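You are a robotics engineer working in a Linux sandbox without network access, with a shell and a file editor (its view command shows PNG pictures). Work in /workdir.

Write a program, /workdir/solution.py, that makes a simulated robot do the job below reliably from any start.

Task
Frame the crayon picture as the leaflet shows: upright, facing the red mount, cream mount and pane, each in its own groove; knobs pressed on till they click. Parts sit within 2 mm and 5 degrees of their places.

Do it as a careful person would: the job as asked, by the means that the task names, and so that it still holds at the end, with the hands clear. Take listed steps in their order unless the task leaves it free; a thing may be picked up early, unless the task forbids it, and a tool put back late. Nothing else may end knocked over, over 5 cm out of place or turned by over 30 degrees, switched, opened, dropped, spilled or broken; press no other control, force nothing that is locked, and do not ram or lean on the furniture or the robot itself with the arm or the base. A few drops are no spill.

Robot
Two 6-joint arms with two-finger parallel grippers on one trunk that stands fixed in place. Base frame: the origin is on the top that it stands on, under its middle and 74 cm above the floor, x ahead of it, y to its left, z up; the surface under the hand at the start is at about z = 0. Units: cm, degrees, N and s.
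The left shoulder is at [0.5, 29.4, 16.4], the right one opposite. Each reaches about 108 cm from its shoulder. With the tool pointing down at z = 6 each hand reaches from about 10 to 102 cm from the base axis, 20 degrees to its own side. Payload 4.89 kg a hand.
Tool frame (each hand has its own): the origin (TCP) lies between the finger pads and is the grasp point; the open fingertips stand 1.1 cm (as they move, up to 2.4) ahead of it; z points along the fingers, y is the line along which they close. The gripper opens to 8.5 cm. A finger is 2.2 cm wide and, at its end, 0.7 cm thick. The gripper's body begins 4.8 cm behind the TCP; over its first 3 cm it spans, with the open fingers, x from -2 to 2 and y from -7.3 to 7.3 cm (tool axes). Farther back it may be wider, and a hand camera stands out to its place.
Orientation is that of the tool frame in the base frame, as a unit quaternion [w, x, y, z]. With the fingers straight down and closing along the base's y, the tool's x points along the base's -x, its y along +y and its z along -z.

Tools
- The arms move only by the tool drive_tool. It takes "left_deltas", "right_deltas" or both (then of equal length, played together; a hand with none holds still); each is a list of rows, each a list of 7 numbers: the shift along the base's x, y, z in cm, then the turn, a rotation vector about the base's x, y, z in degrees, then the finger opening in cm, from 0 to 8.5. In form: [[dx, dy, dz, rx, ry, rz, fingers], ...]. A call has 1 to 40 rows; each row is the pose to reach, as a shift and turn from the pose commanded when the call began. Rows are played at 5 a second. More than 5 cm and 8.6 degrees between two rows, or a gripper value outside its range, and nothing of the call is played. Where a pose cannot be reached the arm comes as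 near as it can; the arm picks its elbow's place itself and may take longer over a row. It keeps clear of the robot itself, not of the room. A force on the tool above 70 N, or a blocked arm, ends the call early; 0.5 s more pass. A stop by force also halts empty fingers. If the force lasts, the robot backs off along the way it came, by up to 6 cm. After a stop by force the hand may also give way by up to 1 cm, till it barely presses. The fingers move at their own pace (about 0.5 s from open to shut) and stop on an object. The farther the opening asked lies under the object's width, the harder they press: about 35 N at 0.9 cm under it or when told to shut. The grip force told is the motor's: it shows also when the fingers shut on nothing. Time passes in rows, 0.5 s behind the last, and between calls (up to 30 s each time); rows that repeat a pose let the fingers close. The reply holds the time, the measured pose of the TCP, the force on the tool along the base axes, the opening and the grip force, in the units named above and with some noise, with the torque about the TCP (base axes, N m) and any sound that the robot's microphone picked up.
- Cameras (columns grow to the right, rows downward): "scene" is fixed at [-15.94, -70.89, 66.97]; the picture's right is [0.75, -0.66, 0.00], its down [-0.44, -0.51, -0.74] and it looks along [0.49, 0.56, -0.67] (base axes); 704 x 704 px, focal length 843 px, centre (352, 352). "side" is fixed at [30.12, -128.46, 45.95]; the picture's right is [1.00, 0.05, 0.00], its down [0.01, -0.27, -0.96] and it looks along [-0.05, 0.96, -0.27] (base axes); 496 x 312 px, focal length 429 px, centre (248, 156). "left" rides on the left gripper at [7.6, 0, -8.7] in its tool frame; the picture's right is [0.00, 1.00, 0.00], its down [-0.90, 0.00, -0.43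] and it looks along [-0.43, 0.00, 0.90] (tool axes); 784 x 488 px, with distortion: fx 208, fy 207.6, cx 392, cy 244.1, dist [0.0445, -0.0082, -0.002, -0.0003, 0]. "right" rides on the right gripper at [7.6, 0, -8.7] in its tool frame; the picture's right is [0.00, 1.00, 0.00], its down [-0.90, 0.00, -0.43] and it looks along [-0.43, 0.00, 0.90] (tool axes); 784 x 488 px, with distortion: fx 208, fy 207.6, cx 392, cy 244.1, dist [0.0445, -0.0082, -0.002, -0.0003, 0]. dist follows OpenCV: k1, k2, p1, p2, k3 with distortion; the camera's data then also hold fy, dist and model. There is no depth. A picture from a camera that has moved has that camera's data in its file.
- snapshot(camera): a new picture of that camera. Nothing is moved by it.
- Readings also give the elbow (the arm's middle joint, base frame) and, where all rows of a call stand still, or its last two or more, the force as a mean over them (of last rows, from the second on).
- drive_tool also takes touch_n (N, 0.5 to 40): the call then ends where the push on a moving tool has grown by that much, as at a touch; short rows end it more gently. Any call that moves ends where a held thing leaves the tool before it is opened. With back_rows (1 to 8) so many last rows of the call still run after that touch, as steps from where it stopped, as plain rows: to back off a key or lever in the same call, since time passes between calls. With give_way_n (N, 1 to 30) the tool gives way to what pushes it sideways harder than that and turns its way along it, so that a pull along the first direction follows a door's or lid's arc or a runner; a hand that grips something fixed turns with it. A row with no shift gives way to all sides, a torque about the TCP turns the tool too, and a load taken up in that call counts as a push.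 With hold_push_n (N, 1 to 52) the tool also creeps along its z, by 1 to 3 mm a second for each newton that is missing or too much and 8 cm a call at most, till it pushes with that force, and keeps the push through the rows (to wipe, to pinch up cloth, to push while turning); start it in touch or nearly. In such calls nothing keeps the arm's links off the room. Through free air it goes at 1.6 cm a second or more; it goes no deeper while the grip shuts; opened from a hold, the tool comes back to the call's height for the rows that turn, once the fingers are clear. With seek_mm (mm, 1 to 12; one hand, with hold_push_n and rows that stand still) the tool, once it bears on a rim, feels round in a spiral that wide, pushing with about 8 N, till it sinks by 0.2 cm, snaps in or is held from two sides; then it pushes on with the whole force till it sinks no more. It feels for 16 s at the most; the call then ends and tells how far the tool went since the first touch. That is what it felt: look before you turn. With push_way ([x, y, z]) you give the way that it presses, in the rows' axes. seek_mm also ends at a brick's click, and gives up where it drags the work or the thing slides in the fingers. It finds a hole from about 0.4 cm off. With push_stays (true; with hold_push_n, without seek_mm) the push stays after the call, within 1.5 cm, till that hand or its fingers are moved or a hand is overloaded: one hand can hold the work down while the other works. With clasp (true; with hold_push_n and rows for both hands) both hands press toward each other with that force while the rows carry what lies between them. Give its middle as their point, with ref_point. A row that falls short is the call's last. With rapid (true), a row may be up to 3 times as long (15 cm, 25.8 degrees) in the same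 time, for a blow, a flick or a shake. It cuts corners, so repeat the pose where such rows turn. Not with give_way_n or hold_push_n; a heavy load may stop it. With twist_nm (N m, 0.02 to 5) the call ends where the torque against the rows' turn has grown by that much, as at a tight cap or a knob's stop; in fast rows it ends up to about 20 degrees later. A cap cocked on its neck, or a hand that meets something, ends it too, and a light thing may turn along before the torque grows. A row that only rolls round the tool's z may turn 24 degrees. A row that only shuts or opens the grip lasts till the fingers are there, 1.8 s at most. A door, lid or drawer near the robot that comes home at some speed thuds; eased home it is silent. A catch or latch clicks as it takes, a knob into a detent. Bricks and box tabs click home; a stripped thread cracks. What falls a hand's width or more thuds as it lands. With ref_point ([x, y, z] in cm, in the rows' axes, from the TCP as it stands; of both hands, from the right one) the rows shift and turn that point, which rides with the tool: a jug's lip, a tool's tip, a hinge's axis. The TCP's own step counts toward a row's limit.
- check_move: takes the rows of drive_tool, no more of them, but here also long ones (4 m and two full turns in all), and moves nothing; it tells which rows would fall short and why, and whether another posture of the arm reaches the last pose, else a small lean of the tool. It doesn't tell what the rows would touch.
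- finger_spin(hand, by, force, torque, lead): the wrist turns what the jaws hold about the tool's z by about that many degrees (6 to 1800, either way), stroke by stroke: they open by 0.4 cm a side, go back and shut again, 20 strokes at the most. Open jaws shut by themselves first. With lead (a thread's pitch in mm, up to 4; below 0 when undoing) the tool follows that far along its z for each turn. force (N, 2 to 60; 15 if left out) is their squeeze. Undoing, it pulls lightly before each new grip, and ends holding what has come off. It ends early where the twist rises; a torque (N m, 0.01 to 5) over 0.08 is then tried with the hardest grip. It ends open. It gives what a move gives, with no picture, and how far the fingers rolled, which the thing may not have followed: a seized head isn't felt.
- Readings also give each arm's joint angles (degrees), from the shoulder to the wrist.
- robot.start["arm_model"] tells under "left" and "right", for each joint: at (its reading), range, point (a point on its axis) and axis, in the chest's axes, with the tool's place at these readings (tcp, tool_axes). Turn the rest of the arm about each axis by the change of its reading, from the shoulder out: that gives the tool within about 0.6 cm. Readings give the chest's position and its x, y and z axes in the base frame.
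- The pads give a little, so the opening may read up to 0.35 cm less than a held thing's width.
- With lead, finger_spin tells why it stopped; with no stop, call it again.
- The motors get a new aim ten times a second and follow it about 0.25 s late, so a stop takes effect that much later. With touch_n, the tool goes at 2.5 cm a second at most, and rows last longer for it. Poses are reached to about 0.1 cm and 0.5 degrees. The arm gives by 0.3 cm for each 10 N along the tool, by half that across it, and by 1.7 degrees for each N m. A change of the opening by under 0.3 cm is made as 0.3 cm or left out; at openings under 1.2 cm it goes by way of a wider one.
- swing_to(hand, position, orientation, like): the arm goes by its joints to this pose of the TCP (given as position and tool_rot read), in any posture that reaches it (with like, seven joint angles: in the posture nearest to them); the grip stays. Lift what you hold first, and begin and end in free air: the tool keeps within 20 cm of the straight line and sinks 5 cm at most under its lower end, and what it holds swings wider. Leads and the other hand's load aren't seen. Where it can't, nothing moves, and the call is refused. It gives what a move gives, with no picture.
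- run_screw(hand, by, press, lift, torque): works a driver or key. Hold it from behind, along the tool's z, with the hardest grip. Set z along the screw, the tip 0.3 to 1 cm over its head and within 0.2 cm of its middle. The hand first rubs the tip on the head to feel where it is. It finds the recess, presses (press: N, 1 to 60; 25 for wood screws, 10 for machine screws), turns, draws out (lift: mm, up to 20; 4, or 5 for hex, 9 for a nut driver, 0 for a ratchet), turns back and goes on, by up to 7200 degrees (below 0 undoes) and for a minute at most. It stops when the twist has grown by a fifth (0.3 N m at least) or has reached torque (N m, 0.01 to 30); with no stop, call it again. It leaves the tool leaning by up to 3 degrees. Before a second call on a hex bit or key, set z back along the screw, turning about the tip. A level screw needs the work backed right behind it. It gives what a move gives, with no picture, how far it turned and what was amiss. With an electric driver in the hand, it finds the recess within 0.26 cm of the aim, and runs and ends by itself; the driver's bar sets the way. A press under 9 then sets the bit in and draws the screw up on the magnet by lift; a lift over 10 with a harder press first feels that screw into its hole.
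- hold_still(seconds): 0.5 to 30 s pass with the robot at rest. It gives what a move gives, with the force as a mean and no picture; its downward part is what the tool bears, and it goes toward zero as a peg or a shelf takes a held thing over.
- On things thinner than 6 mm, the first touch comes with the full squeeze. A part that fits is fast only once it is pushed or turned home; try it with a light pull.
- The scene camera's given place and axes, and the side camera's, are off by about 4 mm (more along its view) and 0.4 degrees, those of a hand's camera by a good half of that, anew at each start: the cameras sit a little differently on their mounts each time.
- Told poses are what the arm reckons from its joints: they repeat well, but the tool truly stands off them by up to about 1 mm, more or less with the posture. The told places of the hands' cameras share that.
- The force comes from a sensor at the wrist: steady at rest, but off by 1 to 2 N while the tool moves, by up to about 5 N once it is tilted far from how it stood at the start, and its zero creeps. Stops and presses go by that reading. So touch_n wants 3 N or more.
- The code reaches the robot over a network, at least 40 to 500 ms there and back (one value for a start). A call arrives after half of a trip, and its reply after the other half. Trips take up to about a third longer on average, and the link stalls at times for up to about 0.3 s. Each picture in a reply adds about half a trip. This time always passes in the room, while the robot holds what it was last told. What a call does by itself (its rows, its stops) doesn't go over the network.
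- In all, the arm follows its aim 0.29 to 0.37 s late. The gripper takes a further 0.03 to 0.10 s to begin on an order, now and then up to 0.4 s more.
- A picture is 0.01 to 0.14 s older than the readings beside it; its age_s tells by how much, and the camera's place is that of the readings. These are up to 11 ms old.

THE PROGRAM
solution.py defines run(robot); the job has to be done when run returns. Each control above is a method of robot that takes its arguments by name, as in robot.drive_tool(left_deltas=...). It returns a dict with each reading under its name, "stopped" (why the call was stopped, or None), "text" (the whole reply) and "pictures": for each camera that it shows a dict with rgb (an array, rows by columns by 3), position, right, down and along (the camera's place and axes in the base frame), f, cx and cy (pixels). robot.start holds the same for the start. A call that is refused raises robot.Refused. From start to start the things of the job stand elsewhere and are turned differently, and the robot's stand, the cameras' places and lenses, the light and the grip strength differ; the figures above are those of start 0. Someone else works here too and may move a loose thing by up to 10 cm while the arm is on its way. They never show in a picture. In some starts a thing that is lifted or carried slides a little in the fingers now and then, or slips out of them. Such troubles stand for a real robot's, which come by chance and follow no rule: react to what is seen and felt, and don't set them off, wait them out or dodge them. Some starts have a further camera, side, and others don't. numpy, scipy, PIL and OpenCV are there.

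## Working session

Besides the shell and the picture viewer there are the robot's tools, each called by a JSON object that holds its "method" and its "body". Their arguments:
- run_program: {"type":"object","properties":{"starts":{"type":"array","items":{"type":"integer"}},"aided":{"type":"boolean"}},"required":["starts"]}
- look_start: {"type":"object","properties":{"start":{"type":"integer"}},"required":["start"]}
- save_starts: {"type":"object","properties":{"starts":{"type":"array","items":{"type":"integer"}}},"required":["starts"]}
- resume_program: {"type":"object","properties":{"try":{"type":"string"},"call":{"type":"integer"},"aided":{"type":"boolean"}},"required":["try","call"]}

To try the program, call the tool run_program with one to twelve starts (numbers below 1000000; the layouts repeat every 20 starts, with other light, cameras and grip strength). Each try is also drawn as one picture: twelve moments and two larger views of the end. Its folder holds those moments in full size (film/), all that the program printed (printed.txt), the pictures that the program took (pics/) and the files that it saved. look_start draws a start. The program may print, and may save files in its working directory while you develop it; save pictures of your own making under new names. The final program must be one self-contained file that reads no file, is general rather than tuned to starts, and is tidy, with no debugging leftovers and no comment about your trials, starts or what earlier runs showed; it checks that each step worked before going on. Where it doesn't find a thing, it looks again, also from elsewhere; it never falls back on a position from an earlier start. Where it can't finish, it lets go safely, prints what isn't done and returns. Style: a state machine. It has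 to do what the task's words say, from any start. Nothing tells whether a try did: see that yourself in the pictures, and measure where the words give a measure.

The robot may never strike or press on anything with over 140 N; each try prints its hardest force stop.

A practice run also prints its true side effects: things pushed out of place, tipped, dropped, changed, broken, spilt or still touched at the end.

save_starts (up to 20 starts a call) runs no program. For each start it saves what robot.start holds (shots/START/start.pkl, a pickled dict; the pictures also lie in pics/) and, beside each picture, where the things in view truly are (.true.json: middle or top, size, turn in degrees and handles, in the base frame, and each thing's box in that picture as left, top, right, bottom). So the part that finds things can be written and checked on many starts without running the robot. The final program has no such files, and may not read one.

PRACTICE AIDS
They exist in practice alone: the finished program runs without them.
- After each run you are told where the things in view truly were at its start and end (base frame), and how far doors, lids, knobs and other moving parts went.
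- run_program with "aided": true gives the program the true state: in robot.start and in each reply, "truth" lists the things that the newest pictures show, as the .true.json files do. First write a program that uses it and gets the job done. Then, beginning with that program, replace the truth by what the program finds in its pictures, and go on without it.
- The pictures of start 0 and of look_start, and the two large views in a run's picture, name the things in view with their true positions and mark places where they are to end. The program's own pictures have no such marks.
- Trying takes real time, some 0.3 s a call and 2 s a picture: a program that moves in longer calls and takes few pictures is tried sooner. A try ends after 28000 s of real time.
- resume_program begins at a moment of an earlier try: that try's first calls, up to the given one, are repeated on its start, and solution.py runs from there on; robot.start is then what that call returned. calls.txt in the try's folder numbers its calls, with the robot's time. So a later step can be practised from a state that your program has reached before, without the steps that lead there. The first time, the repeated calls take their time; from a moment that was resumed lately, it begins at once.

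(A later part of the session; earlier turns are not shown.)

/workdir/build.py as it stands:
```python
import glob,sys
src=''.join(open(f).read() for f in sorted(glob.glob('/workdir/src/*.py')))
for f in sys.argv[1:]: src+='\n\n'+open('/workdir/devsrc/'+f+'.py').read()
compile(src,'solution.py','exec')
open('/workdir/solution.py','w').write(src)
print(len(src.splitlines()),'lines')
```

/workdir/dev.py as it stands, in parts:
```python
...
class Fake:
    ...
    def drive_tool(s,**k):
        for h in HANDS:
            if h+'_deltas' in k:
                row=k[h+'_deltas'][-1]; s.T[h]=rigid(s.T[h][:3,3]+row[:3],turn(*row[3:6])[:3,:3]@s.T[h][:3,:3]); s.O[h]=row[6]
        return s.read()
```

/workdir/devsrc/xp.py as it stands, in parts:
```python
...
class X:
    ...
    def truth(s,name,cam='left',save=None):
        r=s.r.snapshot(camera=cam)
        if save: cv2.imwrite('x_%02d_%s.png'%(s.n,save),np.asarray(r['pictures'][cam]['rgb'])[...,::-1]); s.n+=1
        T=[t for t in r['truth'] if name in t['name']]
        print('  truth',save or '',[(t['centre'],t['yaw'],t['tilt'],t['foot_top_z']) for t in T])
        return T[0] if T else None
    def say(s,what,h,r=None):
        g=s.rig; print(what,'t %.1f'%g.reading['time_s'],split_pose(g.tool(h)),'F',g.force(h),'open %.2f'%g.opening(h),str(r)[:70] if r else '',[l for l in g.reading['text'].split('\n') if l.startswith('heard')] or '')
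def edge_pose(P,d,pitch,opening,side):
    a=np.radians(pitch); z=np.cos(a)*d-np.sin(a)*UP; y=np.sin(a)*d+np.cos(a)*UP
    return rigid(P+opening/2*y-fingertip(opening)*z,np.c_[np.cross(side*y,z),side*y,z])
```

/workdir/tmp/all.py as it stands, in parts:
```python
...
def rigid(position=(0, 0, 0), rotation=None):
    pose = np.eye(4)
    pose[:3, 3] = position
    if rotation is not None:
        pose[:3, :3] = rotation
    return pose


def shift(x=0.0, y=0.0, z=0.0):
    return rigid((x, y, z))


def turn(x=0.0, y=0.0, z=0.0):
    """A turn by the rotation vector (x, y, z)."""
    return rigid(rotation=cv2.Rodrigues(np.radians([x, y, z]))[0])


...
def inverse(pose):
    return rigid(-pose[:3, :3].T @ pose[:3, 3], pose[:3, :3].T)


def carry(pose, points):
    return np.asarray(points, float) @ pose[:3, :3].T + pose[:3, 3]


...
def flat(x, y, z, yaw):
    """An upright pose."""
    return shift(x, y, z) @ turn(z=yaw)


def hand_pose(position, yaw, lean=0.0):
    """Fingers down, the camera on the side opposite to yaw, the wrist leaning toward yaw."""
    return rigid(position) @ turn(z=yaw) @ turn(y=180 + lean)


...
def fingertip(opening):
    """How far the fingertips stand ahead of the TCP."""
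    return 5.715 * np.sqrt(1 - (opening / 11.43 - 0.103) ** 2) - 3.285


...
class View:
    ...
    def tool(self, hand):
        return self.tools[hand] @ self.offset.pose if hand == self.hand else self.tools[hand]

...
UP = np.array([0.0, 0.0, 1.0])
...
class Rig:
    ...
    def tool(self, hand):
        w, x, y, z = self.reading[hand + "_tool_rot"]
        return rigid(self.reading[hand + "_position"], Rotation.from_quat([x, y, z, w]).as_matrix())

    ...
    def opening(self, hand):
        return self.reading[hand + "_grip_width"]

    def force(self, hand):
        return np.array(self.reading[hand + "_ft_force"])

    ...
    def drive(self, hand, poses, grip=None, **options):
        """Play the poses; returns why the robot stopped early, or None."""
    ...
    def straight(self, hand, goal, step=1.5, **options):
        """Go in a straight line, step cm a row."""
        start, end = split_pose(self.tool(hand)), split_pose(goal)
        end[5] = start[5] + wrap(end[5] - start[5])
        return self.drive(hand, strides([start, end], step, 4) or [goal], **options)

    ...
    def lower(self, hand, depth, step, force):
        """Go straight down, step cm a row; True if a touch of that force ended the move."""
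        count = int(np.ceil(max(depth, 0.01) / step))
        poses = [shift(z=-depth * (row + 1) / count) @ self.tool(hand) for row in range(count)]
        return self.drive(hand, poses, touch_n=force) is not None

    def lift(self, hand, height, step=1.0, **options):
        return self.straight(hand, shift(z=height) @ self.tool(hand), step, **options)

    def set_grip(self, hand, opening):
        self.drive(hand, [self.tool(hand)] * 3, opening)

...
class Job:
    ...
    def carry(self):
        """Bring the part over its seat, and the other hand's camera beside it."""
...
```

{"method": "resume_program", "body": {"try": "017_start21", "call": 199, "aided": true}}

```text
start 21: the program ran to its end; ended at 512 s after 20 calls; force stops 0; side effects: frame post0 is still touched; frame pane is still touched; picture: runs/021_start21/film.png
truly, at the start (base frame, cm): slate frame foot middle [31.3, 2.1, 1.3], turned -24.0 degrees; grooved frame post middle [40.8, -33.3, 8.8], turned -95.0 degrees; grooved frame post middle [40.2, -40.8, 8.8], turned -95.0 degrees; frame top rail middle [35.4, -25.9, 3.3], turned -5.0 degrees; mounted crayon picture middle [30.1, 28.8, 6.7], turned -81.0 degrees; red window mount middle [42.4, 30.7, 6.6], turned -81.0 degrees; cream window mount middle [24.0, 27.8, 6.6], turned -81.0 degrees; acrylic pane middle [36.2, 29.7, 6.6], turned -81.0 degrees; brass frame knob middle [28.9, -32.3, 2.7], turned -95.0 degrees; brass frame knob middle [28.2, -39.8, 2.7], turned -95.0 degrees; picture frame leaflet middle [62.6, 1.7, 13.3], turned -91.0 degrees; sheet board middle [34.1, 29.4, 0.9], turned -81.0 degrees; frame parts board middle [34.8, -33.8, 1.6], turned -95.0 degrees
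truly, at the end (base frame, cm): slate frame foot middle [31.3, 2.1, 1.3], turned -24.0 degrees; grooved frame post middle [39.6, -1.3, 9.4], turned 156.0 degrees; grooved frame post middle [23.1, 5.8, 9.4], turned -23.0 degrees; frame top rail middle [35.4, -25.9, 3.3], turned -5.0 degrees; mounted crayon picture middle [31.7, 3.2, 8.7], turned -23.0 degrees; red window mount middle [31.5, 2.5, 8.7], turned -23.0 degrees; cream window mount middle [31.2, 1.9, 8.7], turned -23.0 degrees; acrylic pane middle [32.4, 28.7, 1.9], turned -80.0 degrees; brass frame knob middle [28.9, -32.3, 2.7], turned -95.0 degrees; brass frame knob middle [28.2, -39.8, 2.7], turned -95.0 degrees; sheet board middle [34.1, 29.4, 0.9], turned -81.0 degrees; picture frame leaflet middle [62.6, 1.7, 13.3], turned -91.0 degrees
  truth  [([32.3, 29.1, 1.9], -80.0, 90, [1.8, 2.0])]
True
B free t 483.6 [ 33.7   21.21   5.72  29.48   5.37 -80.01] F [-0.8  0.9  1.4] open 0.00  
B t 487.9 [ 33.68  21.18   4.58  29.48   5.37 -80.01] F [-1.   1.   2.2] open 0.00 True 
A free t 489.8 [  31.07   36.23    5.23   -5.08   -1.13 -170.01] F [-0.9  0.4  0.2] open 4.00  
A t 493.7 [  31.12   36.28    4.32   -5.08   -1.13 -170.01] F [-0.8  0.1  0.5] open 4.00 True 
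B t 495.5 [ 33.69  21.19   4.55  29.48   5.37 -80.01] F [-1.5  0.5  5.3] open 0.00  
tip [30.82 38.04  1.9 ] [30.82 37.5   1.8 ]
raise t 501.4 [  31.18   35.08    5.93   -5.01   -0.67 -170.01] F [-0.9  0.4 -0.6] open 4.00  
B t 501.4 [ 33.68  21.19   4.57  29.48   5.37 -80.01] F [-1.2  0.6  6. ] open 0.00  
  truth raised [([32.4, 28.7, 1.9], -80.0, 90, [1.8, 2.0])]
roll t 506.9 [  31.2    35.33   10.35  -39.29   -7.12 -169.87] F [-1.4  0.8  0. ] open 4.00  
B t 506.9 [ 33.69  21.19   4.57  29.39   5.45 -80.01] F [-1.1  0.5  4.4] open 0.00  
  truth rolled [([32.4, 28.7, 1.9], -80.0, 90, [1.8, 2.0])]
advance t 510.8 [  31.54   33.83    8.43  -39.15   -7.11 -169.88] F [-1.5  0.5  0.3] open 4.00  
B t 510.8 [ 33.69  21.2    4.58  29.39   5.45 -80.01] F [-1.1  0.5  4.5] open 0.00  
  truth advanced [([32.4, 28.7, 1.9], -80.0, 90, [1.8, 2.0])]
  truth advanced [([32.4, 28.7, 1.9], -80.0, 90, [1.8, 2.0])]
```

```bash
cd /workdir && sed -n '209,222p' runs/021_start21/calls.txt; cat > devsrc/x2.py <<'E'
def run(robot):
    x=X(robot); rig=x.rig; A,B='left','right'; rig.grips={A:4.0,B:0}
    P=flat(32.3,29.1,1.9,-80); d=P[:3,0]
    x.say('B',B,rig.drive(B,[rig.tool(B)]*4,hold_push_n=5,push_way=[0,0,-1],push_stays=True))
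    def step(v,n=3,what=''):
        T=rig.tool(A)
        rows=[[float(c) for c in np.array(v)*(i+1)/n]+[0,0,0,4.0] for i in range(n)]
        rig.reading=robot.drive_tool(left_deltas=rows+[rows[-1]]*3)
        print(what,v,'A',rig.tool(A)[:3,3],'Fd %.1f Fz %.1f'%(rig.force(A)@d,rig.force(A)[2]),'w',rig.opening(A),'B',rig.tool(B)[:3,3],'Fd %.1f Fz %.1f'%(rig.force(B)@d,rig.force(B)[2]))
    step((0,0,-0.1))
    for i in range(5): step(d*0.2)
    x.truth('pane',B,'pushed')
    for i in range(6): step(UP*0.1+d*0.02)
    x.truth('pane',B,'raised')
E
python3 build.py xp x2
```

```text
209 487.9 s drive_tool
210 489.8 s drive_tool
211 493.7 s drive_tool
212 495.5 s drive_tool
213 501.4 s drive_tool
214 501.6 s snapshot
215 506.9 s drive_tool
216 507.2 s snapshot
217 510.8 s drive_tool
218 511.1 s snapshot
219 511.4 s snapshot
1475 lines
```

{"method": "resume_program", "body": {"try": "021_start21", "call": 211, "aided": true}}

```text
start 21: the program ran to its end; ended at 521 s after 15 calls; force stops 0; side effects: frame post0 is still touched; frame pane is still touched; picture: runs/022_start21/film.png
truly, at the start (base frame, cm): slate frame foot middle [31.3, 2.1, 1.3], turned -24.0 degrees; grooved frame post middle [40.8, -33.3, 8.8], turned -95.0 degrees; grooved frame post middle [40.2, -40.8, 8.8], turned -95.0 degrees; frame top rail middle [35.4, -25.9, 3.3], turned -5.0 degrees; mounted crayon picture middle [30.1, 28.8, 6.7], turned -81.0 degrees; red window mount middle [42.4, 30.7, 6.6], turned -81.0 degrees; cream window mount middle [24.0, 27.8, 6.6], turned -81.0 degrees; acrylic pane middle [36.2, 29.7, 6.6], turned -81.0 degrees; brass frame knob middle [28.9, -32.3, 2.7], turned -95.0 degrees; brass frame knob middle [28.2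, -39.8, 2.7], turned -95.0 degrees; picture frame leaflet middle [62.6, 1.7, 13.3], turned -91.0 degrees; sheet board middle [34.1, 29.4, 0.9], turned -81.0 degrees; frame parts board middle [34.8, -33.8, 1.6], turned -95.0 degrees
truly, at the end (base frame, cm): slate frame foot middle [31.3, 2.1, 1.3], turned -24.0 degrees; grooved frame post middle [39.6, -1.3, 9.4], turned 157.0 degrees; grooved frame post middle [23.0, 5.7, 9.4], turned -23.0 degrees; frame top rail middle [35.4, -25.9, 3.3], turned -5.0 degrees; mounted crayon picture middle [31.7, 3.2, 8.7], turned -23.0 degrees; red window mount middle [31.5, 2.5, 8.7], turned -23.0 degrees; cream window mount middle [31.2, 1.9, 8.7], turned -23.0 degrees; acrylic pane middle [32.4, 28.6, 2.1], turned -80.0 degrees; brass frame knob middle [28.9, -32.3, 2.7], turned -95.0 degrees; brass frame knob middle [28.2, -39.8, 2.7], turned -95.0 degrees; sheet board middle [34.1, 29.4, 0.9], turned -81.0 degrees; picture frame leaflet middle [62.6, 1.7, 13.3], turned -91.0 degrees
B t 495.5 [ 33.69  21.21   4.54  29.49   5.4  -79.92] F [-1.4  0.4  5.3] open 0.00  
 (0, 0, -0.1) A [31.13 36.28  4.3 ] Fd 0.3 Fz 3.2 w 4.0 B [33.69 21.21  4.54] Fd -0.5 Fz 5.2
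 [ 0.03 -0.2   0.  ] A [31.12 36.12  4.29] Fd -1.8 Fz 2.9 w 4.04 B [33.69 21.21  4.54] Fd -0.8 Fz 5.2
 [ 0.03 -0.2   0.  ] A [31.12 35.93  4.29] Fd -2.4 Fz 2.8 w 4.04 B [33.69 21.21  4.54] Fd -0.9 Fz 5.1
 [ 0.03 -0.2   0.  ] A [31.17 35.68  4.28] Fd -1.5 Fz 3.2 w 4.04 B [33.69 21.21  4.54] Fd -0.7 Fz 5.4
 [ 0.03 -0.2   0.  ] A [31.19 35.58  4.27] Fd -4.3 Fz 2.2 w 4.08 B [33.7  21.18  4.54] Fd 0.3 Fz 5.4
 [ 0.03 -0.2   0.  ] A [31.22 35.43  4.27] Fd -5.8 Fz 2.7 w 4.12 B [33.72 21.15  4.54] Fd 1.1 Fz 5.5
  truth pushed [([32.4, 28.9, 1.9], -80.0, 90, [1.8, 2.0])]
 [ 0.   -0.02  0.1 ] A [31.2 35.3  4.3] Fd -3.0 Fz 0.6 w 4.04 B [33.73 21.17  4.54] Fd 0.0 Fz 5.7
 [ 0.   -0.02  0.1 ] A [31.19 35.23  4.4 ] Fd -3.1 Fz -0.5 w 4.04 B [33.74 21.1   4.56] Fd 0.3 Fz 5.0
 [ 0.   -0.02  0.1 ] A [31.19 35.24  4.47] Fd -1.6 Fz -0.9 w 4.0 B [33.75 21.09  4.56] Fd 0.7 Fz 4.8
 [ 0.   -0.02  0.1 ] A [31.18 35.2   4.58] Fd -2.9 Fz -0.5 w 4.04 B [33.75 21.08  4.57] Fd 1.0 Fz 4.7
 [ 0.   -0.02  0.1 ] A [31.27 35.22  4.66] Fd -2.2 Fz -0.7 w 4.04 B [33.77 21.08  4.57] Fd 1.1 Fz 4.7
 [ 0.   -0.02  0.1 ] A [31.26 35.14  4.74] Fd -2.2 Fz -1.0 w 4.04 B [33.72 21.12  4.58] Fd 0.3 Fz 4.4
  truth raised [([32.4, 28.6, 2.1], -80.0, 90, [1.8, 2.4])]
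```

```bash
cd /workdir && cat > devsrc/x2.py <<'E'
def run(robot):
    x=X(robot); rig=x.rig; A,B='left','right'; rig.grips={A:4.0,B:0}
    def tr(cam=B):
        return [t for t in robot.snapshot(camera=cam)['truth'] if 'pane' in t['name']][0]
    rig.lift(A,3); rig.lift(B,3); L=17.05; side=1
    for (fb,a0,w,press,rate,rows,lb) in [(5,85,4,0.1,0.4,14,15),(8,85,4,0.1,0.2,14,15),(8,86.5,5,0.1,0.4,14,15),(5,86.5,5,0.1,0.2,14,15),(8,85,4,0.2,0.4,8,15),(8,85,4,0.0,0.4,14,15),(12,85,4,0.1,0.3,14,15),(3,85,4,0.1,0.3,14,15)]:
        t=tr(); P=flat(*t['centre'],t['yaw']); d=P[:3,0]
        if t['centre'][1]<28.4:
            T=hand_pose((*(P[:2,3]-5*d[:2]),2.0+fingertip(w)),t['yaw']-90); rig.straight(A,shift(z=0.6)@T); rig.lower(A,1,0.15,4); T=rig.tool(A)
            k=30.8-t['centre'][1]
            rig.drive(A,[T]*3+[shift(*-d*v)@T for v in np.linspace(0,k,8)],hold_push_n=5); rig.lift(A,3)
            t=tr(); P=flat(*t['centre'],t['yaw']); d=P[:3,0]
        E=P[:3,3]-d*L/2; H=P[:3,3]+d*L/2; E[2]=H[2]=1.8
        rig.grips[A]=w
        rig.straight(A,shift(z=0.7)@edge_pose(E-0.5*d,d,a0,w,side))
        TB=hand_pose(H-0.5*d+UP*(0.2+1.1*np.sin(np.radians(lb)))-d*1.1*np.cos(np.radians(lb)),t['yaw'],lb)@shift(z=-fingertip(0))
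        rig.straight(B,shift(z=0.6)@TB); fz=rig.force(B)[2]; rig.lower(B,1.5,0.15,4); rig.lower(A,1.5,0.12,4)
        rig.drive(B,[rig.tool(B)]*4,hold_push_n=fb,push_way=[0,0,-1],push_stays=True); fz=rig.force(B)[2]-fz
        T=rig.tool(A); tip=carry(T,(0,-side*w/2,fingertip(w)))
        E[2]=tip[2]-press; H=E+L*d
        def at(h,pitch,adv):
            th=np.arcsin(h/L); return edge_pose(H+(-d*np.cos(th)+UP*np.sin(th))*(L-adv),d,pitch,w,side)
        r=rig.drive(A,[at(0,a0,v) for v in np.linspace(-0.5,0.3,7)]+[at(h,a0,0.3+rate*h) for h in np.linspace(0.1,1.5,rows)])
        t2=tr(); print((fb,a0,w,press,rate,rows),'Bz %.1f tip %.2f'%(fz,tip[2]),'Fd %.1f'%(rig.force(A)@d),'top',t2['foot_top_z'][1],'moved %.1f'%((np.array(t2['centre'])-t['centre'])@d),r)
        rig.straight(A,at(0.6,a0,-0.8)); rig.lift(A,2); rig.lift(B,2)
E
python3 build.py xp x2
```

```text
1486 lines
```

{"method": "resume_program", "body": {"try": "021_start21", "call": 211, "aided": true}}

```text
start 21: the program ran to its end; ended at 686 s after 100 calls; force stops 0; side effects: none; picture: runs/023_start21/film.png
truly, at the start (base frame, cm): slate frame foot middle [31.3, 2.1, 1.3], turned -24.0 degrees; grooved frame post middle [40.8, -33.3, 8.8], turned -95.0 degrees; grooved frame post middle [40.2, -40.8, 8.8], turned -95.0 degrees; frame top rail middle [35.4, -25.9, 3.3], turned -5.0 degrees; mounted crayon picture middle [30.1, 28.8, 6.7], turned -81.0 degrees; red window mount middle [42.4, 30.7, 6.6], turned -81.0 degrees; cream window mount middle [24.0, 27.8, 6.6], turned -81.0 degrees; acrylic pane middle [36.2, 29.7, 6.6], turned -81.0 degrees; brass frame knob middle [28.9, -32.3, 2.7], turned -95.0 degrees; brass frame knob middle [28.2, -39.8, 2.7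], turned -95.0 degrees; picture frame leaflet middle [62.6, 1.7, 13.3], turned -91.0 degrees; sheet board middle [34.1, 29.4, 0.9], turned -81.0 degrees; frame parts board middle [34.8, -33.8, 1.6], turned -95.0 degrees
truly, at the end (base frame, cm): slate frame foot middle [31.3, 2.1, 1.3], turned -24.0 degrees; grooved frame post middle [39.5, -1.5, 9.4], turned 156.0 degrees; grooved frame post middle [23.0, 5.7, 9.4], turned -23.0 degrees; frame top rail middle [35.4, -25.9, 3.3], turned -5.0 degrees; mounted crayon picture middle [31.7, 3.1, 8.7], turned -23.0 degrees; red window mount middle [31.5, 2.4, 8.7], turned -23.0 degrees; cream window mount middle [31.1, 1.8, 8.7], turned -23.0 degrees; acrylic pane middle [32.4, 29.6, 1.9], turned -78.0 degrees; brass frame knob middle [28.9, -32.3, 2.7], turned -95.0 degrees; brass frame knob middle [28.2, -39.8, 2.7], turned -95.0 degrees; sheet board middle [34.1, 29.4, 0.9], turned -81.0 degrees; picture frame leaflet middle [62.6, 1.7, 13.3], turned -91.0 degrees
(5, 85, 4, 0.1, 0.4, 14) Bz 4.3 tip 1.91 Fd -0.4 top 2.0 moved 0.6 None
(8, 85, 4, 0.1, 0.2, 14) Bz 6.4 tip 1.90 Fd -6.8 top 3.4 moved 0.3 None
(8, 86.5, 5, 0.1, 0.4, 14) Bz 6.8 tip 1.86 Fd -6.8 top 3.3 moved 0.7 None
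(5, 86.5, 5, 0.1, 0.2, 14) Bz 3.9 tip 1.88 Fd -0.6 top 2.0 moved 0.4 None
(8, 85, 4, 0.2, 0.4, 8) Bz 7.1 tip 1.88 Fd -7.2 top 3.2 moved 0.6 None
(8, 85, 4, 0.0, 0.4, 14) Bz 6.8 tip 1.89 Fd -0.3 top 2.0 moved 0.0 None
(12, 85, 4, 0.1, 0.3, 14) Bz 12.4 tip 1.87 Fd -11.3 top 3.4 moved 0.2 None
(3, 85, 4, 0.1, 0.3, 14) Bz 2.7 tip 1.86 Fd -0.5 top 2.0 moved 0.3 None
```

```bash
cd /workdir && cat > devsrc/x2.py <<'E'
def run(robot):
    x=X(robot); rig=x.rig; A,B='left','right'; rig.grips={A:4.0,B:0}
    def tr(cam=B,save=None):
        r=robot.snapshot(camera=cam)
        if save: cv2.imwrite('x_%02d.png'%x.n,np.asarray(r['pictures'][cam]['rgb'])[...,::-1]); x.n+=1
        return [t for t in r['truth'] if 'pane' in t['name']][0]
    rig.lift(A,3); rig.lift(B,3); L=17.05; side=1; a0=86; w=4.5; press=0.17; lb=20; fb=9
    for (th1,a1) in [(22,50),(30,55),(35,62),(15,50),(25,62)]:
        t=tr(); P=flat(*t['centre'],t['yaw']); d=P[:3,0]
        if abs(t['centre'][1]-29.5)>1.2:
            T=hand_pose((*(P[:2,3]-5*d[:2]),2.0+fingertip(w)),t['yaw']-90); rig.straight(A,shift(z=0.6)@T); rig.lower(A,1,0.15,4); T=rig.tool(A)
            k=30-t['centre'][1]
            rig.drive(A,[T]*3+[shift(*-d*v)@T for v in np.linspace(0,k,8)],hold_push_n=5); rig.lift(A,3)
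            t=tr(); P=flat(*t['centre'],t['yaw']); d=P[:3,0]
        E=P[:3,3]-d*L/2; H=P[:3,3]+d*L/2; E[2]=H[2]=1.8
        rig.grips[A]=w
        rig.straight(A,shift(z=0.7)@edge_pose(E-0.5*d,d,a0,w,side))
        TB=hand_pose(H-0.5*d+UP*(0.2+1.1*np.sin(np.radians(lb)))-d*1.1*np.cos(np.radians(lb)),t['yaw'],lb)@shift(z=-fingertip(0))
        rig.straight(B,shift(z=0.6)@TB); rig.lower(B,1.5,0.15,4); rig.lower(A,1.5,0.12,4)
        rig.drive(B,[rig.tool(B)]*4,hold_push_n=fb,push_way=[0,0,-1],push_stays=True)
        T=rig.tool(A); tip=carry(T,(0,-side*w/2,fingertip(w)))
        E[2]=tip[2]-press; H=E+L*d
        def at(th,pitch,adv):
            th=np.radians(th); return edge_pose(H+(-d*np.cos(th)+UP*np.sin(th))*(L-adv),d,pitch,w,side)
        path=[at(0,a0,v) for v in np.linspace(-0.5,0.3,6)]+[at(3*f,a0,0.3+0.3*f) for f in np.linspace(0.15,1,6)]+[at(3+(th1-3)*f,a0+(a1-a0)*f,0.6+0.6*f) for f in np.linspace(0.07,1,14)]
        r=rig.drive(A,path)
        t1=tr(B,1); F1=rig.force(A); T=rig.tool(A)
        r2=rig.drive(A,[T@shift(z=v) for v in np.linspace(0.3,2.6,8)]); F2=rig.force(A)
        t2=tr(B,1)
        rig.lift(B,3)
        th=np.radians(a1); u=-d*np.cos(th)+UP*np.sin(th)
        Hn=H+0.8*d
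        G=edge_pose(Hn+u*(L-2.6),d,a1,0,side)
        r3=rig.straight(A,G,0.7); rig.set_grip(A,1.2); rig.set_grip(A,0); F3=rig.force(A); o=rig.opening(A); rig.lift(A,2)
        t3=tr(B,1); c=carry(inverse(rig.tool(A)),t3['centre'])
        print((th1,a1),'rolled',t1['tilt'],t1['foot_top_z'],F1,'adv',t2['tilt'],F2,'moved %.1f'%((np.array(t2['centre'])-t['centre'])@d),'held',o,F3,'centre in tool',c,'depth %.1f'%(2.4+L/2-c[2]),r,r2,r3)
        rig.lift(A,-1.9); rig.set_grip(A,w)
        rig.straight(A,at(6,50,1.5),1.0); rig.straight(A,at(6,50,-2.5)); rig.lift(A,3)
E
python3 build.py xp x2
```

```text
1499 lines
```

{"method": "resume_program", "body": {"try": "021_start21", "call": 211, "aided": true}}

```text
start 21: the program ran to its end; ended at 748 s after 127 calls; force stops 0; side effects: none; picture: runs/024_start21/film.png
truly, at the start (base frame, cm): slate frame foot middle [31.3, 2.1, 1.3], turned -24.0 degrees; grooved frame post middle [40.8, -33.3, 8.8], turned -95.0 degrees; grooved frame post middle [40.2, -40.8, 8.8], turned -95.0 degrees; frame top rail middle [35.4, -25.9, 3.3], turned -5.0 degrees; mounted crayon picture middle [30.1, 28.8, 6.7], turned -81.0 degrees; red window mount middle [42.4, 30.7, 6.6], turned -81.0 degrees; cream window mount middle [24.0, 27.8, 6.6], turned -81.0 degrees; acrylic pane middle [36.2, 29.7, 6.6], turned -81.0 degrees; brass frame knob middle [28.9, -32.3, 2.7], turned -95.0 degrees; brass frame knob middle [28.2, -39.8, 2.7], turned -95.0 degrees; picture frame leaflet middle [62.6, 1.7, 13.3], turned -91.0 degrees; sheet board middle [34.1, 29.4, 0.9], turned -81.0 degrees; frame parts board middle [34.8, -33.8, 1.6], turned -95.0 degrees
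truly, at the end (base frame, cm): slate frame foot middle [31.3, 2.1, 1.3], turned -24.0 degrees; grooved frame post middle [39.5, -1.5, 9.4], turned 156.0 degrees; grooved frame post middle [23.0, 5.7, 9.4], turned -23.0 degrees; frame top rail middle [35.4, -25.9, 3.3], turned -5.0 degrees; mounted crayon picture middle [31.7, 3.1, 8.7], turned -23.0 degrees; red window mount middle [31.5, 2.4, 8.7], turned -23.0 degrees; cream window mount middle [31.1, 1.8, 8.7], turned -23.0 degrees; acrylic pane middle [33.5, 21.6, 1.9], turned -80.0 degrees; brass frame knob middle [28.9, -32.3, 2.7], turned -95.0 degrees; brass frame knob middle [28.2, -39.8, 2.7], turned -95.0 degrees; sheet board middle [34.1, 29.2, 0.9], turned -81.0 degrees; picture frame leaflet middle [62.6, 1.7, 13.3], turned -91.0 degrees
(22, 50) rolled 90 [1.8, 7.9] [-3.6 11.9  2.1] adv 90 [-3.6 11.4  0.3] moved 3.3 held 0.0 [-1.1  0.6  0.1] centre in tool [ 0.04 -5.49 14.61] depth -3.7 None None None
(30, 55) rolled 90 [1.8, 10.0] [-4.2 14.3  4.5] adv 90 [-3.1 10.2  0.4] moved 3.8 held 0.0 [-1.2  0.6  0. ] centre in tool [ 0.13 -5.23 15.34] depth -4.4 None None None
(35, 62) rolled 90 [1.7, 2.4] [-1.   0.3  0.4] adv 90 [ 0.  -5.5 14.3] moved 0.0 held 0.0 [-1.3  0.1 -0.4] centre in tool [-0.03  4.79  7.2 ] depth 3.7 None None None
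(15, 50) rolled 90 [1.7, 2.5] [-1.2  0.3  0.5] adv 90 [ 2.  -6.9 14.6] moved 0.0 held 0.0 [-1.9  0.5 -0.1] centre in tool [ 0.31 -7.92 12.11] depth -1.2 None None None
(25, 62) rolled 90 [1.7, 2.5] [-1.1  0.4  0.7] adv 90 [ 1.  -6.7 13.8] moved -0.1 held 0.0 [-2.7  0.1 19.7] centre in tool [0.11 7.83 4.81] depth 6.1 None None None
```

```bash
cd /workdir && cat > devsrc/x2.py <<'E'
def run(robot):
    x=X(robot); rig=x.rig; A,B='left','right'; rig.grips={A:4.0,B:0}
    def tr(cam=B,save=None):
        r=robot.snapshot(camera=cam)
        if save: cv2.imwrite('x_%02d.png'%x.n,np.asarray(r['pictures'][cam]['rgb'])[...,::-1]); x.n+=1
        return [t for t in r['truth'] if 'pane' in t['name']][0]
    rig.lift(A,3); rig.lift(B,3); L=17.05; side=1; a0=86; w=4.5; press=0.17; lb=20; fb=8
    for (th1,a1,gam,psi) in [(22,50,22,18),(30,55,22,18),(25,62,15,12),(15,50,15,12)]:
        t=tr(); P=flat(*t['centre'],t['yaw']); d=P[:3,0]
        if abs(t['centre'][1]-30.5)>1.2:
            T=hand_pose((*(P[:2,3]-5*d[:2]),2.0+fingertip(w)),t['yaw']-90); rig.straight(A,shift(z=0.6)@T); rig.lower(A,1,0.15,4); T=rig.tool(A)
            k=31-t['centre'][1]
            rig.drive(A,[T]*3+[shift(*-d*v)@T for v in np.linspace(0,k,8)],hold_push_n=5); rig.lift(A,3)
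            t=tr(); P=flat(*t['centre'],t['yaw']); d=P[:3,0]
        E=P[:3,3]-d*L/2; H=P[:3,3]+d*L/2; E[2]=H[2]=1.8
        rig.grips[A]=w; e=np.cross(UP,d)
        def at(th,beta,adv,g=0,p=-8,corner=-1.1,depth=0):
            """sheet frame: x inward, y along edge, z normal"""
            S=rigid(H,np.c_[d,e,UP])@turn(y=th)@shift(adv-L)
            T0=edge_pose(np.zeros(3),np.array([1.,0,0]),90-beta,w,side)@shift(z=depth)
            return S@shift(y=corner)@turn(z=-p)@turn(x=-g)@shift(y=-corner)@T0
        rig.straight(A,shift(z=0.7)@at(0,4,-0.5))
        TB=hand_pose(H-0.5*d+UP*(0.2+1.1*np.sin(np.radians(lb)))-d*1.1*np.cos(np.radians(lb)),t['yaw'],lb)@shift(z=-fingertip(0))
        rig.straight(B,shift(z=0.6)@TB); rig.lower(B,1.5,0.15,4); rig.lower(A,1.5,0.12,4)
        rig.drive(B,[rig.tool(B)]*4,hold_push_n=fb,push_way=[0,0,-1],push_stays=True)
        T=rig.tool(A); tip=carry(T,(0,-side*w/2,fingertip(w)))
        H[2]=tip[2]-press
        def legs(keys):
            out=[]
            for (k0,_),(k1,n) in zip(keys,keys[1:]): out+=[at(*(np.array(k0)+(np.array(k1)-np.array(k0))*f)) for f in np.arange(1,n+1)/n]
            return out
        K=[((0,4,-0.5,0,-8,-1.1,0),0),((0,4,0.3,0,-8,-1.1,0),6),((3,7,0.55,0,-8,-1.1,0),6),((8,22,0.75,gam,-8,-1.1,0),8),((10,22,0.8,gam,psi,-1.1,0),8)]
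        r=rig.drive(A,legs(K)); t0=tr(B,1); F0=rig.force(A)
        dep=2.2*np.sin(np.radians(gam))-0.15
        K=[((10,22,1.1,gam,psi,1.1,dep),0),((12,22,1.2,0,0,1.1,dep),8),((th1,th1+90-a1,1.5,0,0,1.1,dep),10)]
        r=rig.drive(A,legs(K))
        t1=tr(B,1); F1=rig.force(A); T=rig.tool(A)
        r2=rig.drive(A,[T@shift(z=v) for v in np.linspace(0.3,2.2,8)]); F2=rig.force(A)
        t2=tr(B,1)
        rig.lift(B,3)
        th=np.radians(a1); u=-d*np.cos(th)+UP*np.sin(th)
        Hn=H+1.3*d
        G=edge_pose(Hn+u*(L-2.6),d,a1,0,side)
        r3=rig.straight(A,G,0.7); rig.set_grip(A,1.2); rig.set_grip(A,0); F3=rig.force(A); o=rig.opening(A); rig.lift(A,2)
        t3=tr(B,1); c=carry(inverse(rig.tool(A)),t3['centre'])
        mv=lambda q:'%.1f'%((np.array(q['centre'])-t['centre'])@d-L/2*(1-np.sqrt(1-((q['foot_top_z'][1]-2)/L)**2)))
        print((th1,a1,gam,psi),'walk',t0['foot_top_z'][1],mv(t0),'%.1f'%(F0@d),'rolled',t1['foot_top_z'][1],mv(t1),F1,'adv',t2['foot_top_z'][1],mv(t2),F2,'held',o,'centre in tool',c,'depth %.1f'%(2.4+L/2-c[2]),r,r2,r3)
        if o>0.1:
            rig.lift(A,-1.9); rig.set_grip(A,w)
            rig.straight(A,at(5,45,1.5,0,0,0,2),1.0); rig.straight(A,at(5,45,-2,0,0))
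        rig.set_grip(A,w); rig.lift(A,3)
E
python3 build.py xp x2
```

```text
1512 lines
```

{"method": "resume_program", "body": {"try": "021_start21", "call": 211, "aided": true}}

```text
start 21: the program crashed; ended at 607 s after 56 calls; force stops 0; side effects: frame pane is still touched; picture: runs/025_start21/film.png
truly, at the start (base frame, cm): slate frame foot middle [31.3, 2.1, 1.3], turned -24.0 degrees; grooved frame post middle [40.8, -33.3, 8.8], turned -95.0 degrees; grooved frame post middle [40.2, -40.8, 8.8], turned -95.0 degrees; frame top rail middle [35.4, -25.9, 3.3], turned -5.0 degrees; mounted crayon picture middle [30.1, 28.8, 6.7], turned -81.0 degrees; red window mount middle [42.4, 30.7, 6.6], turned -81.0 degrees; cream window mount middle [24.0, 27.8, 6.6], turned -81.0 degrees; acrylic pane middle [36.2, 29.7, 6.6], turned -81.0 degrees; brass frame knob middle [28.9, -32.3, 2.7], turned -95.0 degrees; brass frame knob middle [28.2, -39.8, 2.7], turned -95.0 degrees; picture frame leaflet middle [62.6, 1.7, 13.3], turned -91.0 degrees; sheet board middle [34.1, 29.4, 0.9], turned -81.0 degrees; frame parts board middle [34.8, -33.8, 1.6], turned -95.0 degrees
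truly, at the end (base frame, cm): slate frame foot middle [31.3, 2.1, 1.3], turned -24.0 degrees; grooved frame post middle [39.5, -1.5, 9.4], turned 156.0 degrees; grooved frame post middle [23.0, 5.7, 9.4], turned -23.0 degrees; frame top rail middle [35.4, -25.9, 3.3], turned -5.0 degrees; mounted crayon picture middle [31.7, 3.1, 8.7], turned -23.0 degrees; red window mount middle [31.5, 2.4, 8.7], turned -23.0 degrees; cream window mount middle [31.1, 1.8, 8.7], turned -23.0 degrees; acrylic pane middle [32.3, 29.9, 1.9], turned -79.0 degrees; brass frame knob middle [28.9, -32.3, 2.7], turned -95.0 degrees; brass frame knob middle [28.2, -39.8, 2.7], turned -95.0 degrees; sheet board middle [34.1, 29.4, 0.9], turned -81.0 degrees; picture frame leaflet middle [62.6, 1.7, 13.3], turned -91.0 degrees
(22, 50, 22, 18) walk 2.0 0.0 -0.2 rolled 2.0 0.0 [-1.3  0.7 -0.1] adv 2.0 0.0 [-1.4  0.6  0.5] held 0.0 centre in tool [ 0.08 -8.6  11.99] depth -1.1 None None None
(30, 55, 22, 18) walk 2.0 0.0 0.2 rolled 2.0 0.0 [-1.4  0.5 -0.2] adv 2.0 0.0 [-1.6  0.7  0.1] held 0.0 centre in tool [-0.02 -9.09 12.58] depth -1.7 None None None
Traceback (most recent call last):
  File "solution.py", line 1497, in run
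    r=rig.drive(A,legs(K))
  File "solution.py", line 811, in drive
    self.reading = self.robot.drive_tool(**{hand + "_deltas": self.rows(hand, poses[:count], start)}, **options)
                   ~~~~~~~~~~~~~~~~~~~~~^^^^^^^^^^^^^^^^^^^^^^^^^^^^^^^^^^^^^^^^^^^^^^^^^^^^^^^^^^^^^^^^^^^^^^^^
Refused: row 1 steps farther than a row can; nothing moved
```

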